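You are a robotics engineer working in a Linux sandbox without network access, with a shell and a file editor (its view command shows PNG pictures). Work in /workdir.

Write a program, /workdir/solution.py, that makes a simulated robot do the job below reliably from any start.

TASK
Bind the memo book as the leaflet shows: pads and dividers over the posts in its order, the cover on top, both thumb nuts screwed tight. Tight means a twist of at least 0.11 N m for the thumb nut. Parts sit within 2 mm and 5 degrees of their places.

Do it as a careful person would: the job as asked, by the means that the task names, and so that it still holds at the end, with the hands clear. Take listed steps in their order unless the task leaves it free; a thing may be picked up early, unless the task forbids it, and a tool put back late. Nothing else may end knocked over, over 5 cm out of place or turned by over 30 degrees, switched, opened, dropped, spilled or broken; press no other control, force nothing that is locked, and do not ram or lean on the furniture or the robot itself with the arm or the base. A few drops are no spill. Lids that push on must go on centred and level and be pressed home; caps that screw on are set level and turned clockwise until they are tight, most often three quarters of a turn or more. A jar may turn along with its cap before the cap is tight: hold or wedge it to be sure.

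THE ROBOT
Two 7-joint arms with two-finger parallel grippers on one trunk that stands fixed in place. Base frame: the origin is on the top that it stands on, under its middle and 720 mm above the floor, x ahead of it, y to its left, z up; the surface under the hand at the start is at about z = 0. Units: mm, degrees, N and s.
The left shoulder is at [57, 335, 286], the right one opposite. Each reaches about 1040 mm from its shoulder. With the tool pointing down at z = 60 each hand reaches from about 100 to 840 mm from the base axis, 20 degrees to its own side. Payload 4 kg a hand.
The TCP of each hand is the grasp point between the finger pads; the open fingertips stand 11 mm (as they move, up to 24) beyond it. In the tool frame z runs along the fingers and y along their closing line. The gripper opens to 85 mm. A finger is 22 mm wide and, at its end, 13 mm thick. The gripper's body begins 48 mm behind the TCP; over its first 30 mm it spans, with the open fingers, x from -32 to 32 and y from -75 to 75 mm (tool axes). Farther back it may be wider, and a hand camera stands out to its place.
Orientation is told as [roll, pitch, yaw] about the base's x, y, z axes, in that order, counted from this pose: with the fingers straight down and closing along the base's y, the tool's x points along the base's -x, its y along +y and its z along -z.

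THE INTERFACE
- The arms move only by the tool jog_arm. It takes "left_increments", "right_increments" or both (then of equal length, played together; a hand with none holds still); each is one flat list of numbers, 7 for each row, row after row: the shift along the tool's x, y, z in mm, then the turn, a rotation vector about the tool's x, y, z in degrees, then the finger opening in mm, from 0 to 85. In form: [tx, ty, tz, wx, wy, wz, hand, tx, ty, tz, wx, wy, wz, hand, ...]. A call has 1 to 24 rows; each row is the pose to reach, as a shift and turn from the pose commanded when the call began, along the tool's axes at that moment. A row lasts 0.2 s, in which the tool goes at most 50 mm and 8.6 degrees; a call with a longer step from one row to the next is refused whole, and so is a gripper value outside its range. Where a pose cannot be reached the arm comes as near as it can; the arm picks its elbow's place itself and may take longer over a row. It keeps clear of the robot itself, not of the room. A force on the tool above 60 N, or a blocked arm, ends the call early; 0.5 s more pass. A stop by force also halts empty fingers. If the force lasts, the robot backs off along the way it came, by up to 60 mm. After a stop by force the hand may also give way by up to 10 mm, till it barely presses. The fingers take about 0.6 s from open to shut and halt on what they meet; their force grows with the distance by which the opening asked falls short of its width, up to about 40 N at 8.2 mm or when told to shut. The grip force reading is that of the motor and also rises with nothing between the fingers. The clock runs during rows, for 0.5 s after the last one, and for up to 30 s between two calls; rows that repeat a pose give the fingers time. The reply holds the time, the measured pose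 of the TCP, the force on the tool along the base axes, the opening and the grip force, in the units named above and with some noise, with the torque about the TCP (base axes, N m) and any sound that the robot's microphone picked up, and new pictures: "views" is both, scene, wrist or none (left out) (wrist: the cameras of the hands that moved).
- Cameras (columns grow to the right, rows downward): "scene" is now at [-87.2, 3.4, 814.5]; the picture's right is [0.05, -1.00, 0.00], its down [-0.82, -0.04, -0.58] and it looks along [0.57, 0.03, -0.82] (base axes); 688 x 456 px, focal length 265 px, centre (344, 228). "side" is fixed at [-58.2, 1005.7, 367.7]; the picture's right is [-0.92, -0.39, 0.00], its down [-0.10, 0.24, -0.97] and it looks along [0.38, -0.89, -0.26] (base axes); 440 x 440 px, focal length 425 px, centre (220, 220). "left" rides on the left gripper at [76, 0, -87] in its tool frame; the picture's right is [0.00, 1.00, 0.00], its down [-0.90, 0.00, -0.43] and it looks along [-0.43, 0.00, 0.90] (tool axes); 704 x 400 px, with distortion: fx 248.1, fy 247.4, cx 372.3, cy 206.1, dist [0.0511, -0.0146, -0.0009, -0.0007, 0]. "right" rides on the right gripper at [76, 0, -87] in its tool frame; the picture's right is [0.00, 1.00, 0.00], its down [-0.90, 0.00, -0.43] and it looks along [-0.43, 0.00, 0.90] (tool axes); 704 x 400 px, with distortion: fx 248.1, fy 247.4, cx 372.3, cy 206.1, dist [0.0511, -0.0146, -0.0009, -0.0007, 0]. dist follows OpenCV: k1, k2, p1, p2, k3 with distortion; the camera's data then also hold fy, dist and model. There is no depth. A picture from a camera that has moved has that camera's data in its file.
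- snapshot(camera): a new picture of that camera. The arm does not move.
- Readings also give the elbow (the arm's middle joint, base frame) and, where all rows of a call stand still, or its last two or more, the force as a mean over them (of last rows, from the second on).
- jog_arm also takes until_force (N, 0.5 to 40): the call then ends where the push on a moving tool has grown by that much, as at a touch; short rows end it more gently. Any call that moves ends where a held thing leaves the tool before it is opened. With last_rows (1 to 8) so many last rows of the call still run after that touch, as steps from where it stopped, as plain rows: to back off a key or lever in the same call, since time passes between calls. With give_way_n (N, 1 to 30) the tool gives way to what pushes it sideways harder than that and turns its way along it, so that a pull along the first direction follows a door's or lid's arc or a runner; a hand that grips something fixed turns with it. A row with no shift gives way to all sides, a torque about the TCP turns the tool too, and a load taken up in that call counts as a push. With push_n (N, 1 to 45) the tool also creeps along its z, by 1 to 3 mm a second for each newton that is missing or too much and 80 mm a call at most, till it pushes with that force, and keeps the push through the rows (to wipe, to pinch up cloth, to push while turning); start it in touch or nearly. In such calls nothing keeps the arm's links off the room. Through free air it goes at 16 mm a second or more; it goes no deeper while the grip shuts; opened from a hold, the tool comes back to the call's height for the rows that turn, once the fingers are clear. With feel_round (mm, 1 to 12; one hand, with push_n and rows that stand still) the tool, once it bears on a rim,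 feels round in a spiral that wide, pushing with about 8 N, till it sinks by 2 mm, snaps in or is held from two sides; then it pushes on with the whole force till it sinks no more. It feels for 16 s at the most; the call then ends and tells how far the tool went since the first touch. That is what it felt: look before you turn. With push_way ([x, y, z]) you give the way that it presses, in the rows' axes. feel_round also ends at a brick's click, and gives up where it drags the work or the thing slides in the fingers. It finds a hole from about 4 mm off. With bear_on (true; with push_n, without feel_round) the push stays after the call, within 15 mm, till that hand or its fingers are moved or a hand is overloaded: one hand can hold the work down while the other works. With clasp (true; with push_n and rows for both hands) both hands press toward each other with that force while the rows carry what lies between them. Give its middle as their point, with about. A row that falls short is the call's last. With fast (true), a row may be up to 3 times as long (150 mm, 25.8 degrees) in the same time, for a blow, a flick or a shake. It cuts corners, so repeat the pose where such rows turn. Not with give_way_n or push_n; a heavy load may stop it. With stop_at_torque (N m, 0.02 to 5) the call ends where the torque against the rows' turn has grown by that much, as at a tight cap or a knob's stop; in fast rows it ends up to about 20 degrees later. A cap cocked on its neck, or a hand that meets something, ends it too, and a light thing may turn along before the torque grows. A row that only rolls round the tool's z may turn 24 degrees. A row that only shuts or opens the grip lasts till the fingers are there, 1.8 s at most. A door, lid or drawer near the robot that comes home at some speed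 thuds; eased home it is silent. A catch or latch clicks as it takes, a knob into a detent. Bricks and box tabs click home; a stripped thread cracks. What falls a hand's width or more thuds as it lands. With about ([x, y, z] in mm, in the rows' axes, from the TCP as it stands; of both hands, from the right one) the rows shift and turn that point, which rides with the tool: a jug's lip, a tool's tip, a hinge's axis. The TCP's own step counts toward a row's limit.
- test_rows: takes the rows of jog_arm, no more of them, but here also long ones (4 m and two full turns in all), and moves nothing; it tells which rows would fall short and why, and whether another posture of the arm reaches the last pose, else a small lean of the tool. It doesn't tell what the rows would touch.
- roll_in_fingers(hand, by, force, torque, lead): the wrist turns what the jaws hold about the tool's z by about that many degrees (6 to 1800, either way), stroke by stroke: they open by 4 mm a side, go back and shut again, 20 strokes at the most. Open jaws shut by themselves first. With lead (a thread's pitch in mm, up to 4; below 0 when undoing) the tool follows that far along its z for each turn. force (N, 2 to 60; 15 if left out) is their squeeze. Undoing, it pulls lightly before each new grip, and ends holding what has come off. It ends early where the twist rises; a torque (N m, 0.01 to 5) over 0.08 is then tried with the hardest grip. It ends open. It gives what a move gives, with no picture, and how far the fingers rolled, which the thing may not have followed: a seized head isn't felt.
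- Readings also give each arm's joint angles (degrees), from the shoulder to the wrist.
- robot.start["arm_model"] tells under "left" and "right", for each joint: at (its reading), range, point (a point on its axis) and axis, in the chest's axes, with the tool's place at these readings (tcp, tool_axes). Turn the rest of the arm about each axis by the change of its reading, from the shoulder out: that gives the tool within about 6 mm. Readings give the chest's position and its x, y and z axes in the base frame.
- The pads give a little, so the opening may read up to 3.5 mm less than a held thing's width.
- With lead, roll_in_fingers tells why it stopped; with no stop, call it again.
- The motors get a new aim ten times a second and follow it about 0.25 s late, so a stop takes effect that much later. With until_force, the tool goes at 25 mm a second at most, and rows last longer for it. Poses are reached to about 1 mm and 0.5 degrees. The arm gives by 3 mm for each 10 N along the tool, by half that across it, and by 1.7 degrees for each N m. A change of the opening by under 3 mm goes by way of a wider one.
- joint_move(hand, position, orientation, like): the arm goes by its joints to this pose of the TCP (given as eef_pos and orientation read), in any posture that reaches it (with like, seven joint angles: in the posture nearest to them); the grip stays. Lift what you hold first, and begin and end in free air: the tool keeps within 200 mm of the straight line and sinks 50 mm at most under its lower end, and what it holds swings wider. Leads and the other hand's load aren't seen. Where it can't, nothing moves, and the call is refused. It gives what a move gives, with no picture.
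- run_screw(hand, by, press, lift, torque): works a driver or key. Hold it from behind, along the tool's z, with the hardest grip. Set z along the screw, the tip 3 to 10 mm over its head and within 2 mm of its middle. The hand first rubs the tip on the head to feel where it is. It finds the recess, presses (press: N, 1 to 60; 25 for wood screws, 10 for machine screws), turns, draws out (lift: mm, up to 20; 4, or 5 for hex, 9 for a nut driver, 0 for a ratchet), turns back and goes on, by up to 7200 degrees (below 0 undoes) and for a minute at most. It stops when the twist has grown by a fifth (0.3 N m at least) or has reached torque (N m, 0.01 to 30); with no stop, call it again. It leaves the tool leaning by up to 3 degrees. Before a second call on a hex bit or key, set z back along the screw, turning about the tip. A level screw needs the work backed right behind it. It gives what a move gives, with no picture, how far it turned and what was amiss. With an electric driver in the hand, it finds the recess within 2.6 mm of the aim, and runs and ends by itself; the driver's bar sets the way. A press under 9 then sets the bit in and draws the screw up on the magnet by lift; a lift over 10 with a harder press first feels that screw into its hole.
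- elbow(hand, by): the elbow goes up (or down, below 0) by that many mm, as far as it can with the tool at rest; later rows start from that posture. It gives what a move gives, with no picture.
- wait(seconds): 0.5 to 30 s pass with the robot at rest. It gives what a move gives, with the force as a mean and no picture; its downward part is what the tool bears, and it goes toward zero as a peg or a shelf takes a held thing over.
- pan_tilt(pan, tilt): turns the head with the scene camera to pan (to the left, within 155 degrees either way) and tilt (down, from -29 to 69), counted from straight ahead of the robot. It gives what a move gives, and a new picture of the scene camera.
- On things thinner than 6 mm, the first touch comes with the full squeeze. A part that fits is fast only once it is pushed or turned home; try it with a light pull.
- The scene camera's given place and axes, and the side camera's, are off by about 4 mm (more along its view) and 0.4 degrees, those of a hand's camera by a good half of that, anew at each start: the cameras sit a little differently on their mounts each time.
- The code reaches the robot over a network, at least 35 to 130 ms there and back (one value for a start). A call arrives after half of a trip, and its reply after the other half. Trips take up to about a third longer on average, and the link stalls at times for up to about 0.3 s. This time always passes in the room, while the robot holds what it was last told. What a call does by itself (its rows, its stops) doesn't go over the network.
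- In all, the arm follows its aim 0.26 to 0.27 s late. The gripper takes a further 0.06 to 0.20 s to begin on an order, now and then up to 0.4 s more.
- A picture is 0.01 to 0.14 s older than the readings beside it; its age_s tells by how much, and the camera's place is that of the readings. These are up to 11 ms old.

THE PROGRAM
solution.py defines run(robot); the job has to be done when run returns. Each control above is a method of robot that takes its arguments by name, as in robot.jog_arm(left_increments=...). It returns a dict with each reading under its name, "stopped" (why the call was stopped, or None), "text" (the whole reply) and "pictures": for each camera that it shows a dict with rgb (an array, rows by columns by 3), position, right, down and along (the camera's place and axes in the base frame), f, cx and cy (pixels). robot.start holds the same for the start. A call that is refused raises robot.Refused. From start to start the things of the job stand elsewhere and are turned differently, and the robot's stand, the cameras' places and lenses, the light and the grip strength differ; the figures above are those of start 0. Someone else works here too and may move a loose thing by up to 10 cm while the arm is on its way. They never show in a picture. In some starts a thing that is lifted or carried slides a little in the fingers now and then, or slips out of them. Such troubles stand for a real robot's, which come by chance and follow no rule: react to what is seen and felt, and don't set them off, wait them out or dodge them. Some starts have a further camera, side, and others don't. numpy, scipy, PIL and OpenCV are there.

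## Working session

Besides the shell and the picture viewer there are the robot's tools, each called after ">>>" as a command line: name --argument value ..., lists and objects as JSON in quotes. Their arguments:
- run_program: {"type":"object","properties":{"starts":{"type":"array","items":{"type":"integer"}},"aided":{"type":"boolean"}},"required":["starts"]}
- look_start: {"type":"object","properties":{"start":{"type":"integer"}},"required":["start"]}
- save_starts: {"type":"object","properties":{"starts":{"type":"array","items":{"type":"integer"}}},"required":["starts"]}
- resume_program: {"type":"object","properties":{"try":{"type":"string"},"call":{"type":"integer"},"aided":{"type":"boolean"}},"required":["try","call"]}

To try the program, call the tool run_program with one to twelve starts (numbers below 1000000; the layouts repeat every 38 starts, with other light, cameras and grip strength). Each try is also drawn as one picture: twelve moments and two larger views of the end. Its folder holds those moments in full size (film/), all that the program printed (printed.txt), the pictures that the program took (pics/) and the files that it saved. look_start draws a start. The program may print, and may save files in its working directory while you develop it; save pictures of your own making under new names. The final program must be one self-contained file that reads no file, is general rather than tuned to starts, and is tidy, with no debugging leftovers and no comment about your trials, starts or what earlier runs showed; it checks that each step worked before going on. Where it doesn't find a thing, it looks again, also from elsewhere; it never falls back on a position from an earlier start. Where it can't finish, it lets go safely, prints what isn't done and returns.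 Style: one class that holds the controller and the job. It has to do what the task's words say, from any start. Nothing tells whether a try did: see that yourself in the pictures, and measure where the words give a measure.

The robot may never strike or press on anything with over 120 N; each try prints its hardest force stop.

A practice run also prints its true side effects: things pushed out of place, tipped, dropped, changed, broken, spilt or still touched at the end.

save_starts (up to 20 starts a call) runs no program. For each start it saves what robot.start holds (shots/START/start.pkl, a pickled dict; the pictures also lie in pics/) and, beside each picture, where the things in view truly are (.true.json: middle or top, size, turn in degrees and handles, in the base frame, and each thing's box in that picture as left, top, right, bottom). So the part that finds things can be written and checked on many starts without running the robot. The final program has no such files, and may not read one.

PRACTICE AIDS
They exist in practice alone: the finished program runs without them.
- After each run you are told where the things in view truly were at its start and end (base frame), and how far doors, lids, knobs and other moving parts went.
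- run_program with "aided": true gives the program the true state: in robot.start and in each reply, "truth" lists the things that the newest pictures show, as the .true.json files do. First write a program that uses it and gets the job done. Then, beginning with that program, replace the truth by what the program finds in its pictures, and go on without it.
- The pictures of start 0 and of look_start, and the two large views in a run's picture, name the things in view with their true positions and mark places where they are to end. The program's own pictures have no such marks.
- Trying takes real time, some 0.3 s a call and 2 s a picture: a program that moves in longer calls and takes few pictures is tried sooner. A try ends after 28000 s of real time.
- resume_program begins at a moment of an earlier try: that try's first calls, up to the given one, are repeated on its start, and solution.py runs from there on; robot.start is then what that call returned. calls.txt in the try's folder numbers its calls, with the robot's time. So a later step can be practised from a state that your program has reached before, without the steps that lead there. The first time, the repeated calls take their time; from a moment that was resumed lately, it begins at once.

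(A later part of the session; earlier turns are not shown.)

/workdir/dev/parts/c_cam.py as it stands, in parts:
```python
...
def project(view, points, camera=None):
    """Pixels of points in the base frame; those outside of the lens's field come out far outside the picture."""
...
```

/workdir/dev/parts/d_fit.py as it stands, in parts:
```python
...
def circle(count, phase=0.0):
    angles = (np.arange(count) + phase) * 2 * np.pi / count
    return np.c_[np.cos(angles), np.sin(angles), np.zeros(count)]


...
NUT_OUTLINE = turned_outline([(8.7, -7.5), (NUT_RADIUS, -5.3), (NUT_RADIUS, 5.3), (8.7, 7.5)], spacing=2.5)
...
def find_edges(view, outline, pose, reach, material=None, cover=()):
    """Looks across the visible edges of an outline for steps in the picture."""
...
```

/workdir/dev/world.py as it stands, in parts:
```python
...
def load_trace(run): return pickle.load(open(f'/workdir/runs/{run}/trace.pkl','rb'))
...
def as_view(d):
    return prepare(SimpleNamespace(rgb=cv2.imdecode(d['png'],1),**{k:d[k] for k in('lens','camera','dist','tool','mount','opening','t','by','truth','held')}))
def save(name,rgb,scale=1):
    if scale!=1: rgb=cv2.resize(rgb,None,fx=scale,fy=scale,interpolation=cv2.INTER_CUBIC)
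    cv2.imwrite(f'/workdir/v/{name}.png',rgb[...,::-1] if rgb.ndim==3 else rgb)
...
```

View /workdir/v/pic.png

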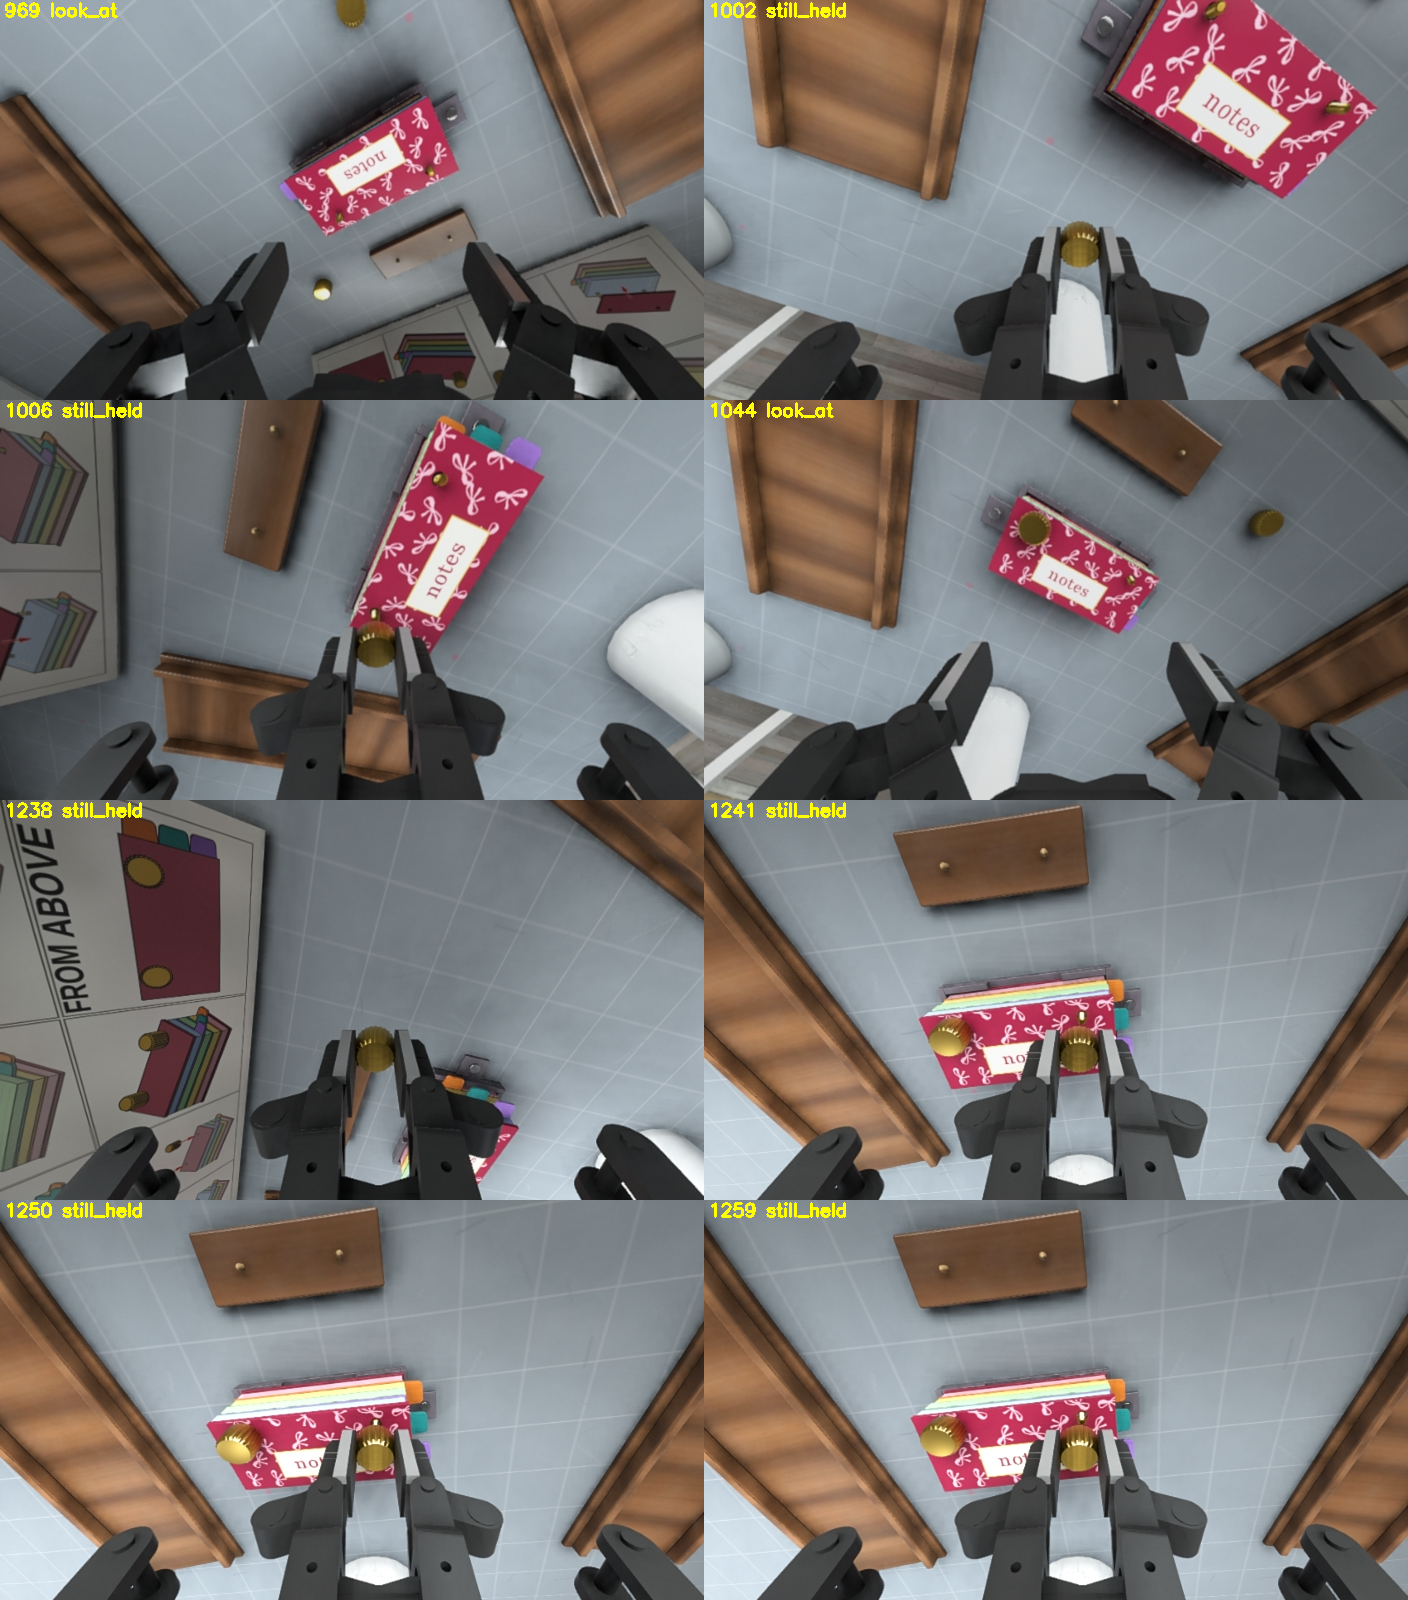

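```bash
cd /workdir; cat dev/parts/g_grasp.py
```

```text
# ------------------------------------------------------------------------------------------------- planning grasps

HAND_BODY = hand_spheres(0)[6:]
TABLE = box(frame((0, 0, -50)), (4000, 4000, 100))


def title(name):
    return {"cover": "front cover", "nut": "thumb nut"}.get(name) or f"{name} {'pad' if name in PADS else 'divider'}"


def width_of(name):
    return 2 * NUT_RADIUS if name == "nut" else SHEET_SIZE[name][1]


def boxes_of(thing):
    """Boxes that fill a sheet, a nut or a wooden board."""
    pose = thing.pose
    if thing.name == "nut":
        return [box(pose, (2 * NUT_RADIUS, 2 * NUT_RADIUS, NUT_HEIGHT))]
    if thing.name == "rest":
        return [box(pose, REST_SIZE), *(box(pose @ frame((0, y, 9)), (REST_SIZE[0], 8, 12)) for y in (-50, 50))]
    if thing.name == "nut board":
        return [box(pose, NUT_BOARD_SIZE), *(box(pose @ frame((x, 0, 8)), (24, 8, 8)) for x in (-28, 28))]
    tabs = [box(pose @ frame((65.5, TAB_PLACE[thing.name], 0)), (13, 18, 2))] if thing.name in DIVIDERS else []
    return [sheet_box(thing), *tabs]


def corners_of(thing):
    return np.vstack([apply(pose, grid(*[(-1, 1)] * 3) * half) for pose, half in boxes_of(thing)])


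def gap_between(first, second):
    return min(box_distance(corners_of(one), solid).min() for one, other in ((first, second), (second, first)) for solid in boxes_of(other))


def height_map(solids, centre, radius=120, cell=1.0):
    """The height of the table or of the highest box on it, over a square round a place."""
    steps = np.arange(-radius, radius + cell, cell)
    feet = np.dstack([*np.meshgrid(centre[0] + steps, centre[1] + steps), np.zeros((len(steps),) * 2)])
    heights = np.zeros(feet.shape[:2], np.float32)
    for pose, half in solids:
        if box_distance(centre, (pose, half)) < radius * 1.5:
            foot, reach = apply(inverse(pose), feet), 1 / np.where(np.abs(pose[2, :3]) < 1e-6, 1e-6, pose[2, :3])
            first, second = (-half - foot) * reach, (half - foot) * reach
            enter, leave = np.minimum(first, second).max(-1), np.maximum(first, second).min(-1)
            heights = np.maximum(heights, np.where(enter < leave, leave, 0).astype(np.float32))
    return SimpleNamespace(corner=centre[:2] - radius, cell=cell, heights={0: heights})


def height_at(ground, points, margin=0):
    """The ground's height under points, with everything on it widened by a margin."""
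    if margin not in ground.heights:
        size = 2 * round(margin / ground.cell) + 1
        ground.heights[margin] = cv2.dilate(ground.heights[0], cv2.getStructuringElement(cv2.MORPH_ELLIPSE, (size, size)))
    heights = ground.heights[margin]
    cells = np.clip(np.round((points[..., :2] - ground.corner) / ground.cell).astype(int), 0, len(heights) - 1)
    return heights[cells[..., 1], cells[..., 0]]


def lies_on(upper, lower):
    """Whether a thing lies on a sheet, wholly or with an edge."""
    if upper.name == "nut":
        points = upper.pose[None, :3, 3]
    else:
        length, width, height = SHEET_SIZE[upper.name]
        points = apply(upper.pose, grid(np.linspace(-1, 1, 40) * (length / 2 - 2), np.linspace(-1, 1, 20) * (width / 2 - 2), [height / 2]))
    under = height_at(height_map(boxes_of(lower), lower.pose[:3, 3], 80), points)
    bias = 3 * ((lower.name in DIVIDERS) - (upper.name in DIVIDERS))
    return bool(under.any() and (points[:, 2] - under)[under > 0].mean() + bias > 1)


def underside_of(name):
    length, width, height = SHEET_SIZE[name]
    return grid(np.linspace(-1, 1, 30) * (length / 2 - 1.5), np.linspace(-1, 1, 14) * (width / 2 - 1.5), [-height / 2])


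def grounded(sheet, ground):
    """A sheet's pose, moved a little till it rests on the ground; quite level where the ground is so."""
    flat = dropped(sheet.name, sheet.pose, ground)
    if tilt_of(flat[:3, 2]) < 0.2 and max(pose_gap(flat, sheet.pose)) < 3:
        return flat
    underside = apply(sheet.pose, underside_of(sheet.name))
    gap = (underside[:, 2] - height_at(ground, underside)).min()
    return shifted(sheet.pose, -UP * gap) if -3 < gap < 4 else sheet.pose


def dropped(name, pose, ground):
    """The pose in which a sheet would come to rest on the ground under a pose."""
    level, points = frame(pose[:3, 3] * [1, 1, 0], turn(UP * heading(pose[:3, 0]))), underside_of(name) * [1, 1, 0]
    rise_x, rise_y, height = linprog(UP, -(points + UP), -height_at(ground, apply(level, points)), bounds=(None, None)).x
    return level @ frame(UP * (height + SHEET_SIZE[name][2] / 2), turn(np.degrees(np.arctan([rise_y, -rise_x, 0]))))


def finger_points(opening):
    """Points on both fingertips and on the fingers' outer sides, in the tool frame."""
    half, tip = opening / 2, fingertip(opening)
    finger = np.vstack([grid(np.linspace(-11, 11, 6), half + np.linspace(0.5, 9.5, 4), [tip]),
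                        *(grid((-x, 0, x), [half + y], [tip - z]) for x, y, z in ((11, 13, 7), (13, 18, 28), (20, 26, 40)))])
    return np.vstack([finger, finger * [1, -1, 1]])


def finger_room(ground, tools, openings, margin, table=0.0):
    """How much farther each tool could go along its z before its fingers meet the table or come near a thing on it."""
    fingers = np.vstack([finger_points(opening) for opening in openings])
    points = np.einsum("nij,kj->nki", tools[:, :3, :3], fingers) + tools[:, None, :3, 3]
    heights = height_at(ground, points, margin)
    return (points[..., 2] - np.where(heights > 0, heights + 0.4, table)).min(1) / -tools[:, 2, 2]


def weigh_grasps(ground, tools, costs, width, opening, full_bite, enough):
    """The tools as grasps, each drawn back as far as the ground needs it; their fingertips may bear lightly on the table."""
    room, sure_room, depth = (np.minimum(0, finger_room(ground, tools, (width, opening), margin, table))
                              for margin, table in ((1, 0), (3, 0), (1, -0.8)))
    bite = full_bite + room
    costs = costs + 10 * ramp(bite, enough, 0) + 2.5 * ramp(room - sure_room, 0, enough) + 0.5 * ramp(room, 0, -5)
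    return [SimpleNamespace(tool=tools[i] @ frame((0, 0, depth[i])), cost=costs[i], width=width, opening=opening, bite=bite[i])
            for i in np.flatnonzero(bite > max(1.3, enough - 6))]


def sheet_grasps(sheet, ground):
    """Ways to take a sheet across its width: along it, rolled about its length and pitched about the closing line.

    Square fingertips do not grip with their very ends, but pitched ones grip with their lowest corners.
    """
    _, width, height = SHEET_SIZE[sheet.name]
    pose, offsets, grasps = grounded(sheet, ground), np.arange(-52, 53, 4.0), []
    upright_roll = np.degrees(np.arctan2(-pose[2, 1], pose[2, 2]))
    wanted = min(height + 2.7, 6.5)
    for roll, pitch in itertools.product(sorted({0, -2.5, 2.5, -5, 5, *np.round(upright_roll * np.array([0.25, 0.5, 0.75, 1]))}), range(-30, 31, 10)):
        rotation = turn([roll, 0, 0]) @ turn([0, pitch, 0]) @ TOOL_DOWN
        rims = np.array([[0, -width, height], [0, width, height]]) / 2 @ rotation
        span = np.abs(rotation[:, 1]) @ [0, width, height]
        depth = (rims[:, 2] - rims[:, 0] * rotation[0, 2] / rotation[0, 0]).max() + wanted - fingertip(span)
        tools = np.array([pose @ frame((x, 0, 0), rotation) @ frame((0, 0, depth)) for x in offsets])
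        costs = (offsets / 28) ** 2 + abs(roll) / 9 + abs(pitch) / 14 + tilt_of(tools[0, :3, 2]) / 60
        bite = wanted + (11 * np.tan(np.radians(abs(pitch))) if pitch else -1.8)
        for play, extra in ((13, 0), (7, 0.9)) if tilt_of(tools[0, :3, 2]) < 42 else ():
            grasps += weigh_grasps(ground, tools, costs + extra, span, span + play, bite, min(height, 4.5))
    for grasp in grasps:
        grasp.grip = inverse(grasp.tool) @ pose
    return grasps


def nut_grasps(nut, ground):
    """Ways to take a nut by its round side; a lying one is taken at a slant, so that the wrist can turn it upright."""
    middle, width = nut.pose[:3, 3], 2 * NUT_RADIUS
    if nut.standing:
        turns, beyond = grid(np.arange(0, 180, 15), (0, -15, 15, -28, 28)), 3.5
    else:
        turns, beyond = grid([heading(nut.pose[:3, 2])], (20, 30, 40, 50)), 3.0
    tools = np.array([tool_pose(middle, yaw, pitch) @ frame((0, 0, beyond - fingertip(width))) for yaw, pitch in turns])
    grasps = [grasp for play, extra in ((20, 0), (9, 1)) for grasp in weigh_grasps(
        ground, tools, np.abs(turns[:, 1]) / 14 + extra, width, width + play, 11.0, 11.0)]
    for grasp in grasps:
        grasp.grip = inverse(grasp.tool) @ nut.pose
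    return grasps


def pushing_tools(spot, facing, shifts, ground, highest):
    """Poses, upright or leaning and with their costs, from which the shut fingertips can sweep low over a spot."""
    tools = []
    for ahead, aside in ((0, 0), (0, 25), (0, -25), (25, 0), (25, 25), (25, -25)):
        rotation = turn(ahead * np.cross(UP, facing) + aside * facing) @ tool_pose(spot, heading(facing))[:3, :3]
        tool = frame(spot - (16 + ahead / 6) * facing, rotation) @ frame((0, 0, -fingertip(0)))
        tool = shifted(tool, UP * rotation[2, 2] * finger_room(ground, np.array([shifted(tool, shift) for shift in shifts]), [0], 2, 0.5).min())
        if apply(tool, finger_points(0))[:, 2].min() < highest:
            tools.append((np.hypot(ahead, aside) / 30, tool))
    return tools


def slide(name, pose, step, ground, count):
    """The poses through which a sheet slides over the ground, step by step, till it meets an edge."""
    poses = [pose]
    while len(poses) <= count:
        underside = apply(poses[-1], underside_of(name)) + step
        if (height_at(ground, underside) > np.maximum(underside[:, 2], 0) + 2).any():
            break
        poses.append(dropped(name, shifted(poses[-1], step), ground))
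    return poses


def sheet_pushes(sheet, ground):
    """Ways to shove a sheet with the shut fingertips, each with the pose in which it would then lie."""
    pose, half, pushes = grounded(sheet, ground), np.array(SHEET_SIZE[sheet.name]) / 2, []
    sides = [(0, -1), (1, -1), (1, 1)] + [(0, 1)] * (sheet.name not in DIVIDERS)
    for (axis, sign), slant in itertools.product(sides, (0, -18, 18)):
        inward = -sign * np.eye(3)[axis]
        spot = -half[axis] / np.cos(np.radians(slant)) * (turn(UP * slant) @ inward) + UP * half[2]
        facing = unit(pose[:3, :3] @ inward * [1, 1, 0])
        step = 5 * turn(UP * slant) @ facing
        poses = slide(sheet.name, pose, step, ground, 17)
        for count in range(6, len(poses) - 1, 5):
            shifts, highest = np.outer(range(count + 2), step), min(apply(each, spot)[2] for each in poses[:count + 1]) - 1.3
            pushes.append(SimpleNamespace(tools=pushing_tools(apply(pose, spot) * [1, 1, 0], facing, shifts, ground, highest),
                                          shift=shifts[-1], result=poses[count], cost=2 + count / 10 + abs(slant) / 30))
    return pushes


def overhang(name, grip, width):
    """How far the fingertips stand out under a sheet that they hold."""
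    tips = apply(inverse(grip), grid((-11, 11), (-width / 2, width / 2), [fingertip(width)]))
    return -tips[:, 2].min() - SHEET_SIZE[name][2] / 2


def level_pitch(grip):
    """The tool's pitch at which a held sheet's length is level, or a held nut upright."""
    return np.degrees(np.arctan2(grip[0, 2], -grip[2, 2]))


def setting_pitch(grip):
    """As near to that as the table lets the hand and its camera come."""
    return float(np.clip(level_pitch(grip), -35, 55))


def hanging_depth(held, tool):
    """How far the fingertips or the held thing reach below the TCP."""
    corners = corners_of(SimpleNamespace(name=held.name, pose=tool @ held.grip))
    return tool[2, 3] - np.vstack([corners, apply(tool, finger_points(held.width))])[:, 2].min()


def same_grasp(first, second):
    return np.linalg.norm((first - second)[:3, 3]) < 11 and abs(first[:3, 1] @ second[:3, 1]) > 0.97


def fit_held(view, name, guess):
    """A thing between the fingers, which may have slid or swung since it was last seen there."""
    if name == "nut":
        leeway, slips = (1.2, 1.2, 1.5, 1, 1, 0), [frame((0, 0, z)) for z in (0, 6)]
        poses = [fit_outline([view], NUT_OUTLINE, view.tool @ slip @ inverse(view.tool) @ guess, leeway, (8, 4, 2.5), "brass") for slip in slips]
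        fits = [SimpleNamespace(pose=pose, score=support([view], NUT_OUTLINE, pose, "brass").rim) for pose in poses]
        return fits[int(fits[1].score > fits[0].score + 0.1)]
    near = fit_sheet([view], name, [guess], leeway=(4, 1, 3, 4, 4, 1), reaches=(6, 4, 2.5, 2.5))
    if near.score > 0.8:
        return near
    slips = [guess @ frame((x, 0, 0), turn([0, pitch, 0])) for x, pitch in itertools.product((0, -9, 9, -18, 18), (0, -10, 10))]
    return max((near, fit_sheet([view], name, slips, leeway=(10, 1, 5, 8, 10, 1), reaches=(16, 8, 4, 2.5))), key=lambda fit: fit.score)
```

```bash
cd /workdir; for f in runs/017_*/log.txt runs/022_*/log.txt; do echo $f; awk '/bring nut/{n=1} n&&/still_held|3 20 ->|start_nut ->/' $f | head -12 | sed -E 's/ +/ /g; s/=still_held -> True//; s/=creep (left|right) <[^>]*> 3 20 -> //; s/ y-?[0-9]+ t[0-9]+>.*//' | cut -c1-90 | paste -sd'|' | sed 's/|[0-9.]* *=start_nut -> /=>/g' | cut -c1-700; done
```

```text
runs/017_start12/log.txt
 738.8  grip[-0.7 0. 20. ] p-0.0 r-0.1 fit0.77 err[-0.9 0. -0. ]y0t0| 741.2  grip[ 0. 0.1 19.2] p-0.0 r-0.1 fit0.64 err[-0.1 0.5 0.1]y0t0| 747.2 False <307.6,219.2,80.4| 775.9 =start_nut -> True | 989.6  grip[ 0.4 0.2 20. ] p0.3 r0.1 fit0.78 err[-1. -0.1 -0.2]y0t0| 993.0  grip[ 1.2 -0. 19.3] p0.3 r0.2 fit0.70 err[-0. -0.1 0.8]y0t1| 999.1 False <307.6,138.5,80.7=>True 
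runs/017_start165/log.txt
 847.9  grip[ 1. 0.3 19.5] p-14.9 r0.2 fit0.78 err[0.7 0.8 0.3]y0t0| 851.6  grip[ 1.2 0.4 19.2] p-14.8 r0.2 fit0.78 err[ 1.1 0.6 -0.3]y0t0| 897.5  grip[ 0.7 0.1 19.3] p-0.0 r-0.3 fit0.78 err[-0.8 -0.2 0.1]y0t0| 902.3  grip[ 1.2 0.1 18.2] p-0.0 r-0.3 fit0.57 err[ 1.2 -0.6 1.8]y0t1| 908.2 False <306.9,-379.4,80.8| 945.0 =start_nut -> True |1136.0  grip[ 1.6 0. 19.4] p0.1 r-0.2 fit0.78 err[-0.6 -0.5 1.2]y0t0|1141.0  grip[ 1.4 0. 20. ] p0.2 r-0.2 fit0.54 err[-0. -0.6 0. ]y0t0|1147.0 False <307.8,-458.9,81.3=>True 
runs/017_start19/log.txt

runs/017_start20/log.txt

runs/017_start45/log.txt
 634.1  grip[-0.5 -0.1 20.6] p0.2 r0.0 fit0.77 err[ 0.1 0.1 -0.3]y0t0| 640.0  grip[ 0.3 0. 19.7] p0.1 r0.0 fit0.68 err[-0.1 1.1 0.5]y0t-1| 645.0 False <308.4,119.7,81.3| 672.1 =start_nut -> True | 852.8  grip[ 0.3 -0.1 19.7] p0.1 r0.1 fit0.78 err[ 0.3 -0.3 0.5]y0t0| 857.1  grip[ 1.1 0.1 18.8] p0.2 r0.0 fit0.68 err[0.5 1. 1.4]y0t0| 862.4 False <307.7,39.4,80.8| 889.4 =start_nut -> True 
runs/017_start48/log.txt
 647.4  grip[ 0.3 -0.1 18.5] p-0.1 r0.2 fit0.78 err[-0.4 0.3 1.1]y0t0| 651.0  grip[-0.2 -0. 18.6] p-0.1 r0.1 fit0.67 err[ 0.3 -0.4 0.1]y0t0| 656.3 False <308.4,20.3,80.2| 683.9 =start_nut -> True | 869.0  grip[ 1.2 -0.1 18. ] p0.0 r0.0 fit0.76 err[-1.1 -0.4 1. ]y0t0| 873.3  grip[ 1.4 0.1 18. ] p-0.0 r0.0 fit0.55 err[ 0.7 -1.1 1. ]y0t0| 878.3 False <307.2,-58.3,80.3| 905.5 =start_nut -> True 
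runs/017_start49/log.txt
 598.7  grip[ 1. -0.1 20.1] p-0.1 r-0.0 fit0.73 err[0.6 0.1 0.6]y0t-0| 601.9  grip[ 0.3 0.3 20.5] p-0.1 r-0.1 fit0.69 err[-0.4 -0.4 -0.3]y0t0| 606.9 False <308.2,121.1,81.1| 634.9 =start_nut -> True | 822.8  grip[-0.1 0. 21.2] p0.0 r-0.2 fit0.24 err[ 0.8 0.4 69.4]y0t-12| 824.0 =still_held -> False <223.0,-7.8,100.7| 824.0 =start_nut -> False | 847.8  grip[-0. -0.2 19.5] p0.1 r0.0 fit0.77 err[-0.4 -0.1 0.6]y0t0| 851.8  grip[-0.3 -0.4 19.8] p0.1 r0.1 fit0.66 err[ 1. 0.1 -0. ]y0t0| 855.9 False <307.6,40.5,80.8| 892.0 =start_nut -> True 
runs/017_start79/log.txt
 999.6  grip[ 0.1 0.2 21.7] p-27.8 r0.1 fit0.80 err[-0.2 -0.4 -0.8]y0t0|1002.3  grip[ 0.1 0.2 21.6] p-28.0 r0.2 fit0.81 err[ 0.3 -0.6 -0.4]y0t0|1041.2  grip[ 1.5 -0.1 20.1] p0.3 r0.1 fit0.77 err[ 0. -0. -0.3]y0t0|1045.8  grip[ 2.5 -0.2 18.7] p0.4 r0.0 fit0.63 err[ 0.9 -1.3 0.9]y0t0|1049.7 False <306.3,-277.6,81.4=>True |1286.7  grip[ 1.3 -0.2 19.9] p0.2 r0.1 fit0.78 err[ 0.3 -0.4 0.1]y0t0|1289.1  grip[ 1.4 -0. 19.8] p0.3 r0.0 fit0.77 err[ 0.2 -0.5 -0.5]y0t0|1331.7  grip[ 0.7 0.2 19.4] p0.2 r0.1 fit0.77 err[ 0. -0.1 -0.2]y0t0|1335.8  grip[ 1.6 0.2 18.5] p0.2 r0.1 fit0.64 err[ 1.2 -0.6 1.1]y0t0|1341.5 False <306.5,-359.4,80.2=>True 
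runs/017_start8/log.txt

runs/017_start81/log.txt

runs/017_start82/log.txt
 832.8  grip[-0.8 -0.4 19.4] p0.1 r0.3 fit0.77 err[-0.5 0.3 -0.9]y0t0| 834.8  grip[ 0.2 -0.3 18.2] p0.0 r0.4 fit0.62 err[0.1 1.1 1. ]y0t-0| 839.9 False <308.5,220.8,79.9| 866.6 =start_nut -> True |1052.2  grip[-0.2 -0.1 21.4] p0.1 r-0.3 fit0.78 err[-0.1 0.6 -0.8]y0t0|1057.7  grip[ 0.9 -0.4 20. ] p0.1 r-0.3 fit0.67 err[-0.3 0.7 0.8]y0t0|1062.5 False <308.3,139.2,81.8=>True 
runs/017_start9/log.txt
 681.4  grip[ 0.5 0.2 19. ] p-0.1 r0.4 fit0.78 err[-0.3 0.3 0.8]y0t0| 687.7  grip[ 1.7 0.1 17.6] p0.1 r0.3 fit0.67 err[ 0.6 -0.7 2.2]y0t0| 693.1 False <307.4,20.6,80.2| 721.1 =start_nut -> True | 914.5  grip[ 1.2 -0.5 18.5] p-0.2 r0.1 fit0.77 err[ 0.5 -0.6 1.8]y0t0| 920.9  grip[ 1.8 -0.3 18.2] p-0.1 r0.2 fit0.74 err[0.9 0.9 1.3]y0t0| 926.2 False <307.5,-60.9,80.7| 960.7 =start_nut -> True 
runs/022_start119/log.txt
 690.7  grip[-0.2 -0.2 18.9] p-0.2 r0.4 fit0.76 err[ 0.1 -0.2 -0.1]y0t0| 692.5  grip[ 1. -0.2 17.5] p-0.2 r0.3 fit0.69 err[ 0.5 -0.5 1.6]y0t-0| 697.6 False <307.4,70.9,80.1| 728.9 =start_nut -> True | 919.0  grip[ 0. -0.2 18.8] p0.3 r0.0 fit0.76 err[-0.7 -1.1 0.6]y0t0| 922.5  grip[ 0.4 -0.1 18.5] p0.4 r-0.1 fit0.70 err[ 0.9 -0.6 1.1]y0t1| 927.4 False <308.7,-9.8,80.7| 963.8 =start_nut -> True 
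runs/022_start15/log.txt
 670.0  grip[ 0.7 -0.3 19.4] p0.2 r0.3 fit0.77 err[ 0.6 -0.1 1.1]y0t0| 674.2  grip[ 1.5 -0.1 18.8] p0.1 r0.2 fit0.67 err[ 1.3 -1. 2.1]y0t-0| 679.2 False <307.3,71.0,81.6| 683.4  grip[ 2.2 -0.2 18. ] p-0.1 r0.2 fit0.71 err[ 2. -1.7 2.4]y0t0| 688.5 False <307.8,70.9,81.6| 692.8  grip[ 2.3 -0.1 17.9] p-0.2 r0.1 fit0.71 err[ 1.2 -1.2 2.7]y0t-1| 697.8 False <308.5,71.0,81.5| 702.0  grip[ 2.3 -0.2 18. ] p-0.2 r0.1 fit0.72 err[ 1.9 -1.1 2.4]y0t-1| 706.5 False <305.5,71.7,85.1| 710.8  grip[ 2.3 -0.3 17.9] p-0.3 r0.2 fit0.72 err[ 1.4 -1.9 3. ]y0t-1| 715.3 False <306.2,73.4,85.0| 719.5  grip[ 2.4 -0.2 17.9] p-0.3 r0.1 fit0.68 err[ 1.4 -1.4 3.1]y0t-0
runs/022_start17/log.txt
1107.6  grip[ 0.8 -0.5 19.3] p0.0 r0.0 fit0.77 err[ 0.9 0.4 -0.2]y0t0|1111.5  grip[ 1.9 -0.4 18.1] p-0.1 r-0.1 fit0.76 err[ 1.3 -1.5 1.3]y0t0|1116.8 False <307.1,-278.3,80.3=>True |1340.8  grip[-0.7 -0.2 20.3] p0.3 r0.1 fit0.75 err[ 0.3 -0.3 0.1]y0t0|1344.2  grip[ 0.2 -0.2 19.1] p0.2 r0.1 fit0.70 err[0.6 0. 1.1]y0t0|1348.9 False <307.5,-359.9,83.2=>True 
runs/022_start18/log.txt
 768.5  grip[-0. 0.1 19.4] p0.1 r0.0 fit0.78 err[ 0. -0.6 -1. ]y0t0| 770.9  grip[ 0.8 0. 18.5] p0.0 r0.1 fit0.66 err[ 0.3 -0. 0.6]y0t0| 776.7 False <307.2,219.1,79.7| 803.6 =start_nut -> True | 989.4  grip[-0.8 0. 20.9] p-0.2 r-0.0 fit0.78 err[-0. -0.2 -0.3]y0t0| 994.4  grip[-0.6 0.1 17.5] p0.0 r-0.0 fit0.66 err[-0.2 -0.2 -0.2]y0t0| 999.9 False <309.3,141.5,78.1=>True 
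runs/022_start46/log.txt

runs/022_start52/log.txt
1002.5  grip[ 1.2 -0.5 20. ] p0.4 r0.5 fit0.77 err[ 0.1 -0. -0.3]y0t0|1006.4  grip[ 2.3 -0.5 18.8] p0.5 r0.5 fit0.73 err[ 1.1 -0.7 0.2]y0t1|1009.6 False <306.8,-279.0,80.2=>True |1238.3  grip[ 1. 0.2 18.5] p0.2 r-0.5 fit0.73 err[ 0.3 -0.9 0.6]y0t0|1241.3  grip[ 1.9 0.2 17.3] p0.0 r-0.5 fit0.65 err[ 2.3 -0.7 2.7]y0t-0|1246.4 False <306.8,-360.6,80.4|1250.5  grip[ 2.3 0. 17.7] p-0.1 r-0.5 fit0.67 err[ 2.1 -0.7 2.4]y0t-6|1254.7 False <305.4,-360.4,85.4|1258.8  grip[ 2.6 -0.1 17. ] p0.0 r-0.5 fit0.76 err[2.1 0. 2.9]y0t-7|1263.1 False <305.7,-360.6,84.0|1267.2  grip[ 2.6 -0.1 17. ] p0.0 r-0.5 fit0.40 err[ 4.3 -0.6 0.9]y0t-36
runs/022_start57/log.txt
 769.2  grip[ 0.3 -0.1 19.8] p0.1 r-0.5 fit0.78 err[-0.2 0.2 -0.2]y0t-1| 774.1  grip[ 0.9 -0.1 18.9] p0.1 r-0.4 fit0.62 err[ 0.2 -0.6 0.7]y0t0| 779.2 False <307.3,-79.6,80.0| 809.6 =start_nut -> True | 993.3  grip[ 0.5 -0.2 18.6] p-0.1 r-0.1 fit0.77 err[ 0.1 -0.5 0.7]y0t0| 997.5  grip[ 1. -0. 18.2] p-0.2 r-0.1 fit0.64 err[-0.1 -1.1 1.2]y0t0|1002.7 False <307.4,-160.1,79.9=>True 
runs/022_start58/log.txt
 928.9  grip[ 0.8 -0.1 19.6] p-14.9 r-0.1 fit0.80 err[1. 1. 0.5]y0t0| 931.8  grip[ 0.9 -0.1 19.5] p-15.1 r-0.0 fit0.80 err[0.7 0.8 1. ]y0t0| 964.5  grip[ 0.5 -0. 20. ] p-0.0 r0.0 fit0.77 err[ 0.3 -0.5 -0.5]y0t0| 968.4  grip[ 0.4 -0.1 19.9] p-0.0 r0.0 fit0.62 err[ 0.2 -0.1 -0.3]y0t0| 973.8 False <308.6,-179.7,80.8=>True |1223.6  grip[ 0.3 -0.3 21.1] p0.0 r-0.2 fit0.77 err[-0. -0.3 -0.2]y0t0|1228.6  grip[ 0.5 -0.2 20.4] p0.1 r-0.1 fit0.70 err[ 0.4 -0.2 0.7]y0t-1|1234.0 False <308.1,-260.3,81.6=>True 
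```

```bash
cd /workdir; export OMP_NUM_THREADS=1 OPENBLAS_NUM_THREADS=1; cat > dev/t30.py <<'E'
exec(open('/workdir/dev/world.py').read())
ims=[]
for run,ts in (('022_start52',(1238.3,1241.3)),('022_start15',(670,674.2)),('022_start18',(989.4,994.4)),('022_start17',(1107.6,1111.5))):
    views,_=load_trace(run); g=None
    for t in ts:
        d=min(views,key=lambda d:abs(d['t']-t)); v=as_view(d)
        g=d['held'][1] if g is None else g
        pose=v.tool@g; c=project(v,pose[:3,3]).round().astype(int); sc=5
        im=cv2.resize(v.rgb,None,fx=sc,fy=sc,interpolation=cv2.INTER_CUBIC)
        e=find_edges(v,NUT_OUTLINE,pose,4,'brass')
        for p,a,w in zip(e.pixels,e.across,e.weights):
            cv2.circle(im,tuple((p*sc+2).round().astype(int)),1,(0,255,255),-1)
            if w.max()>0.1: cv2.circle(im,tuple(((p+a*e.offsets[w.argmax()])*sc+2).round().astype(int)),1,(255,0,255),-1)
        ims.append(im[(c[1]-34)*sc:(c[1]+34)*sc,(c[0]-34)*sc:(c[0]+34)*sc]); print(run,t,g[:3,3].round(1))
save('pic',np.vstack([np.hstack(ims[0::2]),np.hstack(ims[1::2])]))
E
python dev/t30.py; grep -h "feel_height" runs/022_*/log.txt | cut -c1-120 | head -20
```

```text
022_start52 1238.3 [ 0.3  0.  20. ]
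022_start52 1241.3 [ 0.3  0.  20. ]
022_start15 670 [ 0.2  0.  20. ]
022_start15 674.2 [ 0.2  0.  20. ]
022_start18 989.4 [-0.9  0.  22. ]
022_start18 994.4 [-0.9  0.  22. ]
022_start17 1107.6 [ 0.4  0.  21.1]
022_start17 1111.5 [ 0.4  0.  21.1]
1156.3   =feel_height left [-40.  18.] 64.0 3 -> 62.8 
1184.9   =feel_height left [40. 18.] 64.0 3 -> 62.9 
1317.5   =feel_height left [-40.  18.] 64.0 3 -> 62.9 
1346.6   =feel_height left [40. 18.] 64.0 3 -> 62.9 
1588.7   =feel_height right [-40.  18.] 64.0 3 -> 63.1 
1615.4   =feel_height right [40. 18.] 64.0 3 -> 63.0 
 286.4     =feel_height left (0, np.float64(14.0)) 18.0 10 -> 16.9 
 459.7     =feel_height right (0, np.float64(14.0)) 28.0 10 -> 26.9 
1221.7   =feel_height right [-40.  18.] 64.0 3 -> 62.9 
1249.8   =feel_height right [40. 18.] 64.0 3 -> 63.1 
 817.5     =feel_height right (0, np.float64(14.0)) 38.0 10 -> 36.7 
1230.2   =feel_height left [-40.  18.] 64.0 3 -> 62.9 
1258.6   =feel_height left [40. 18.] 64.0 3 -> 62.7 
1467.6   =feel_height left [-40.  18.] 64.0 3 -> 63.0 
1495.3   =feel_height left [40. 18.] 64.0 3 -> 63.0 
```

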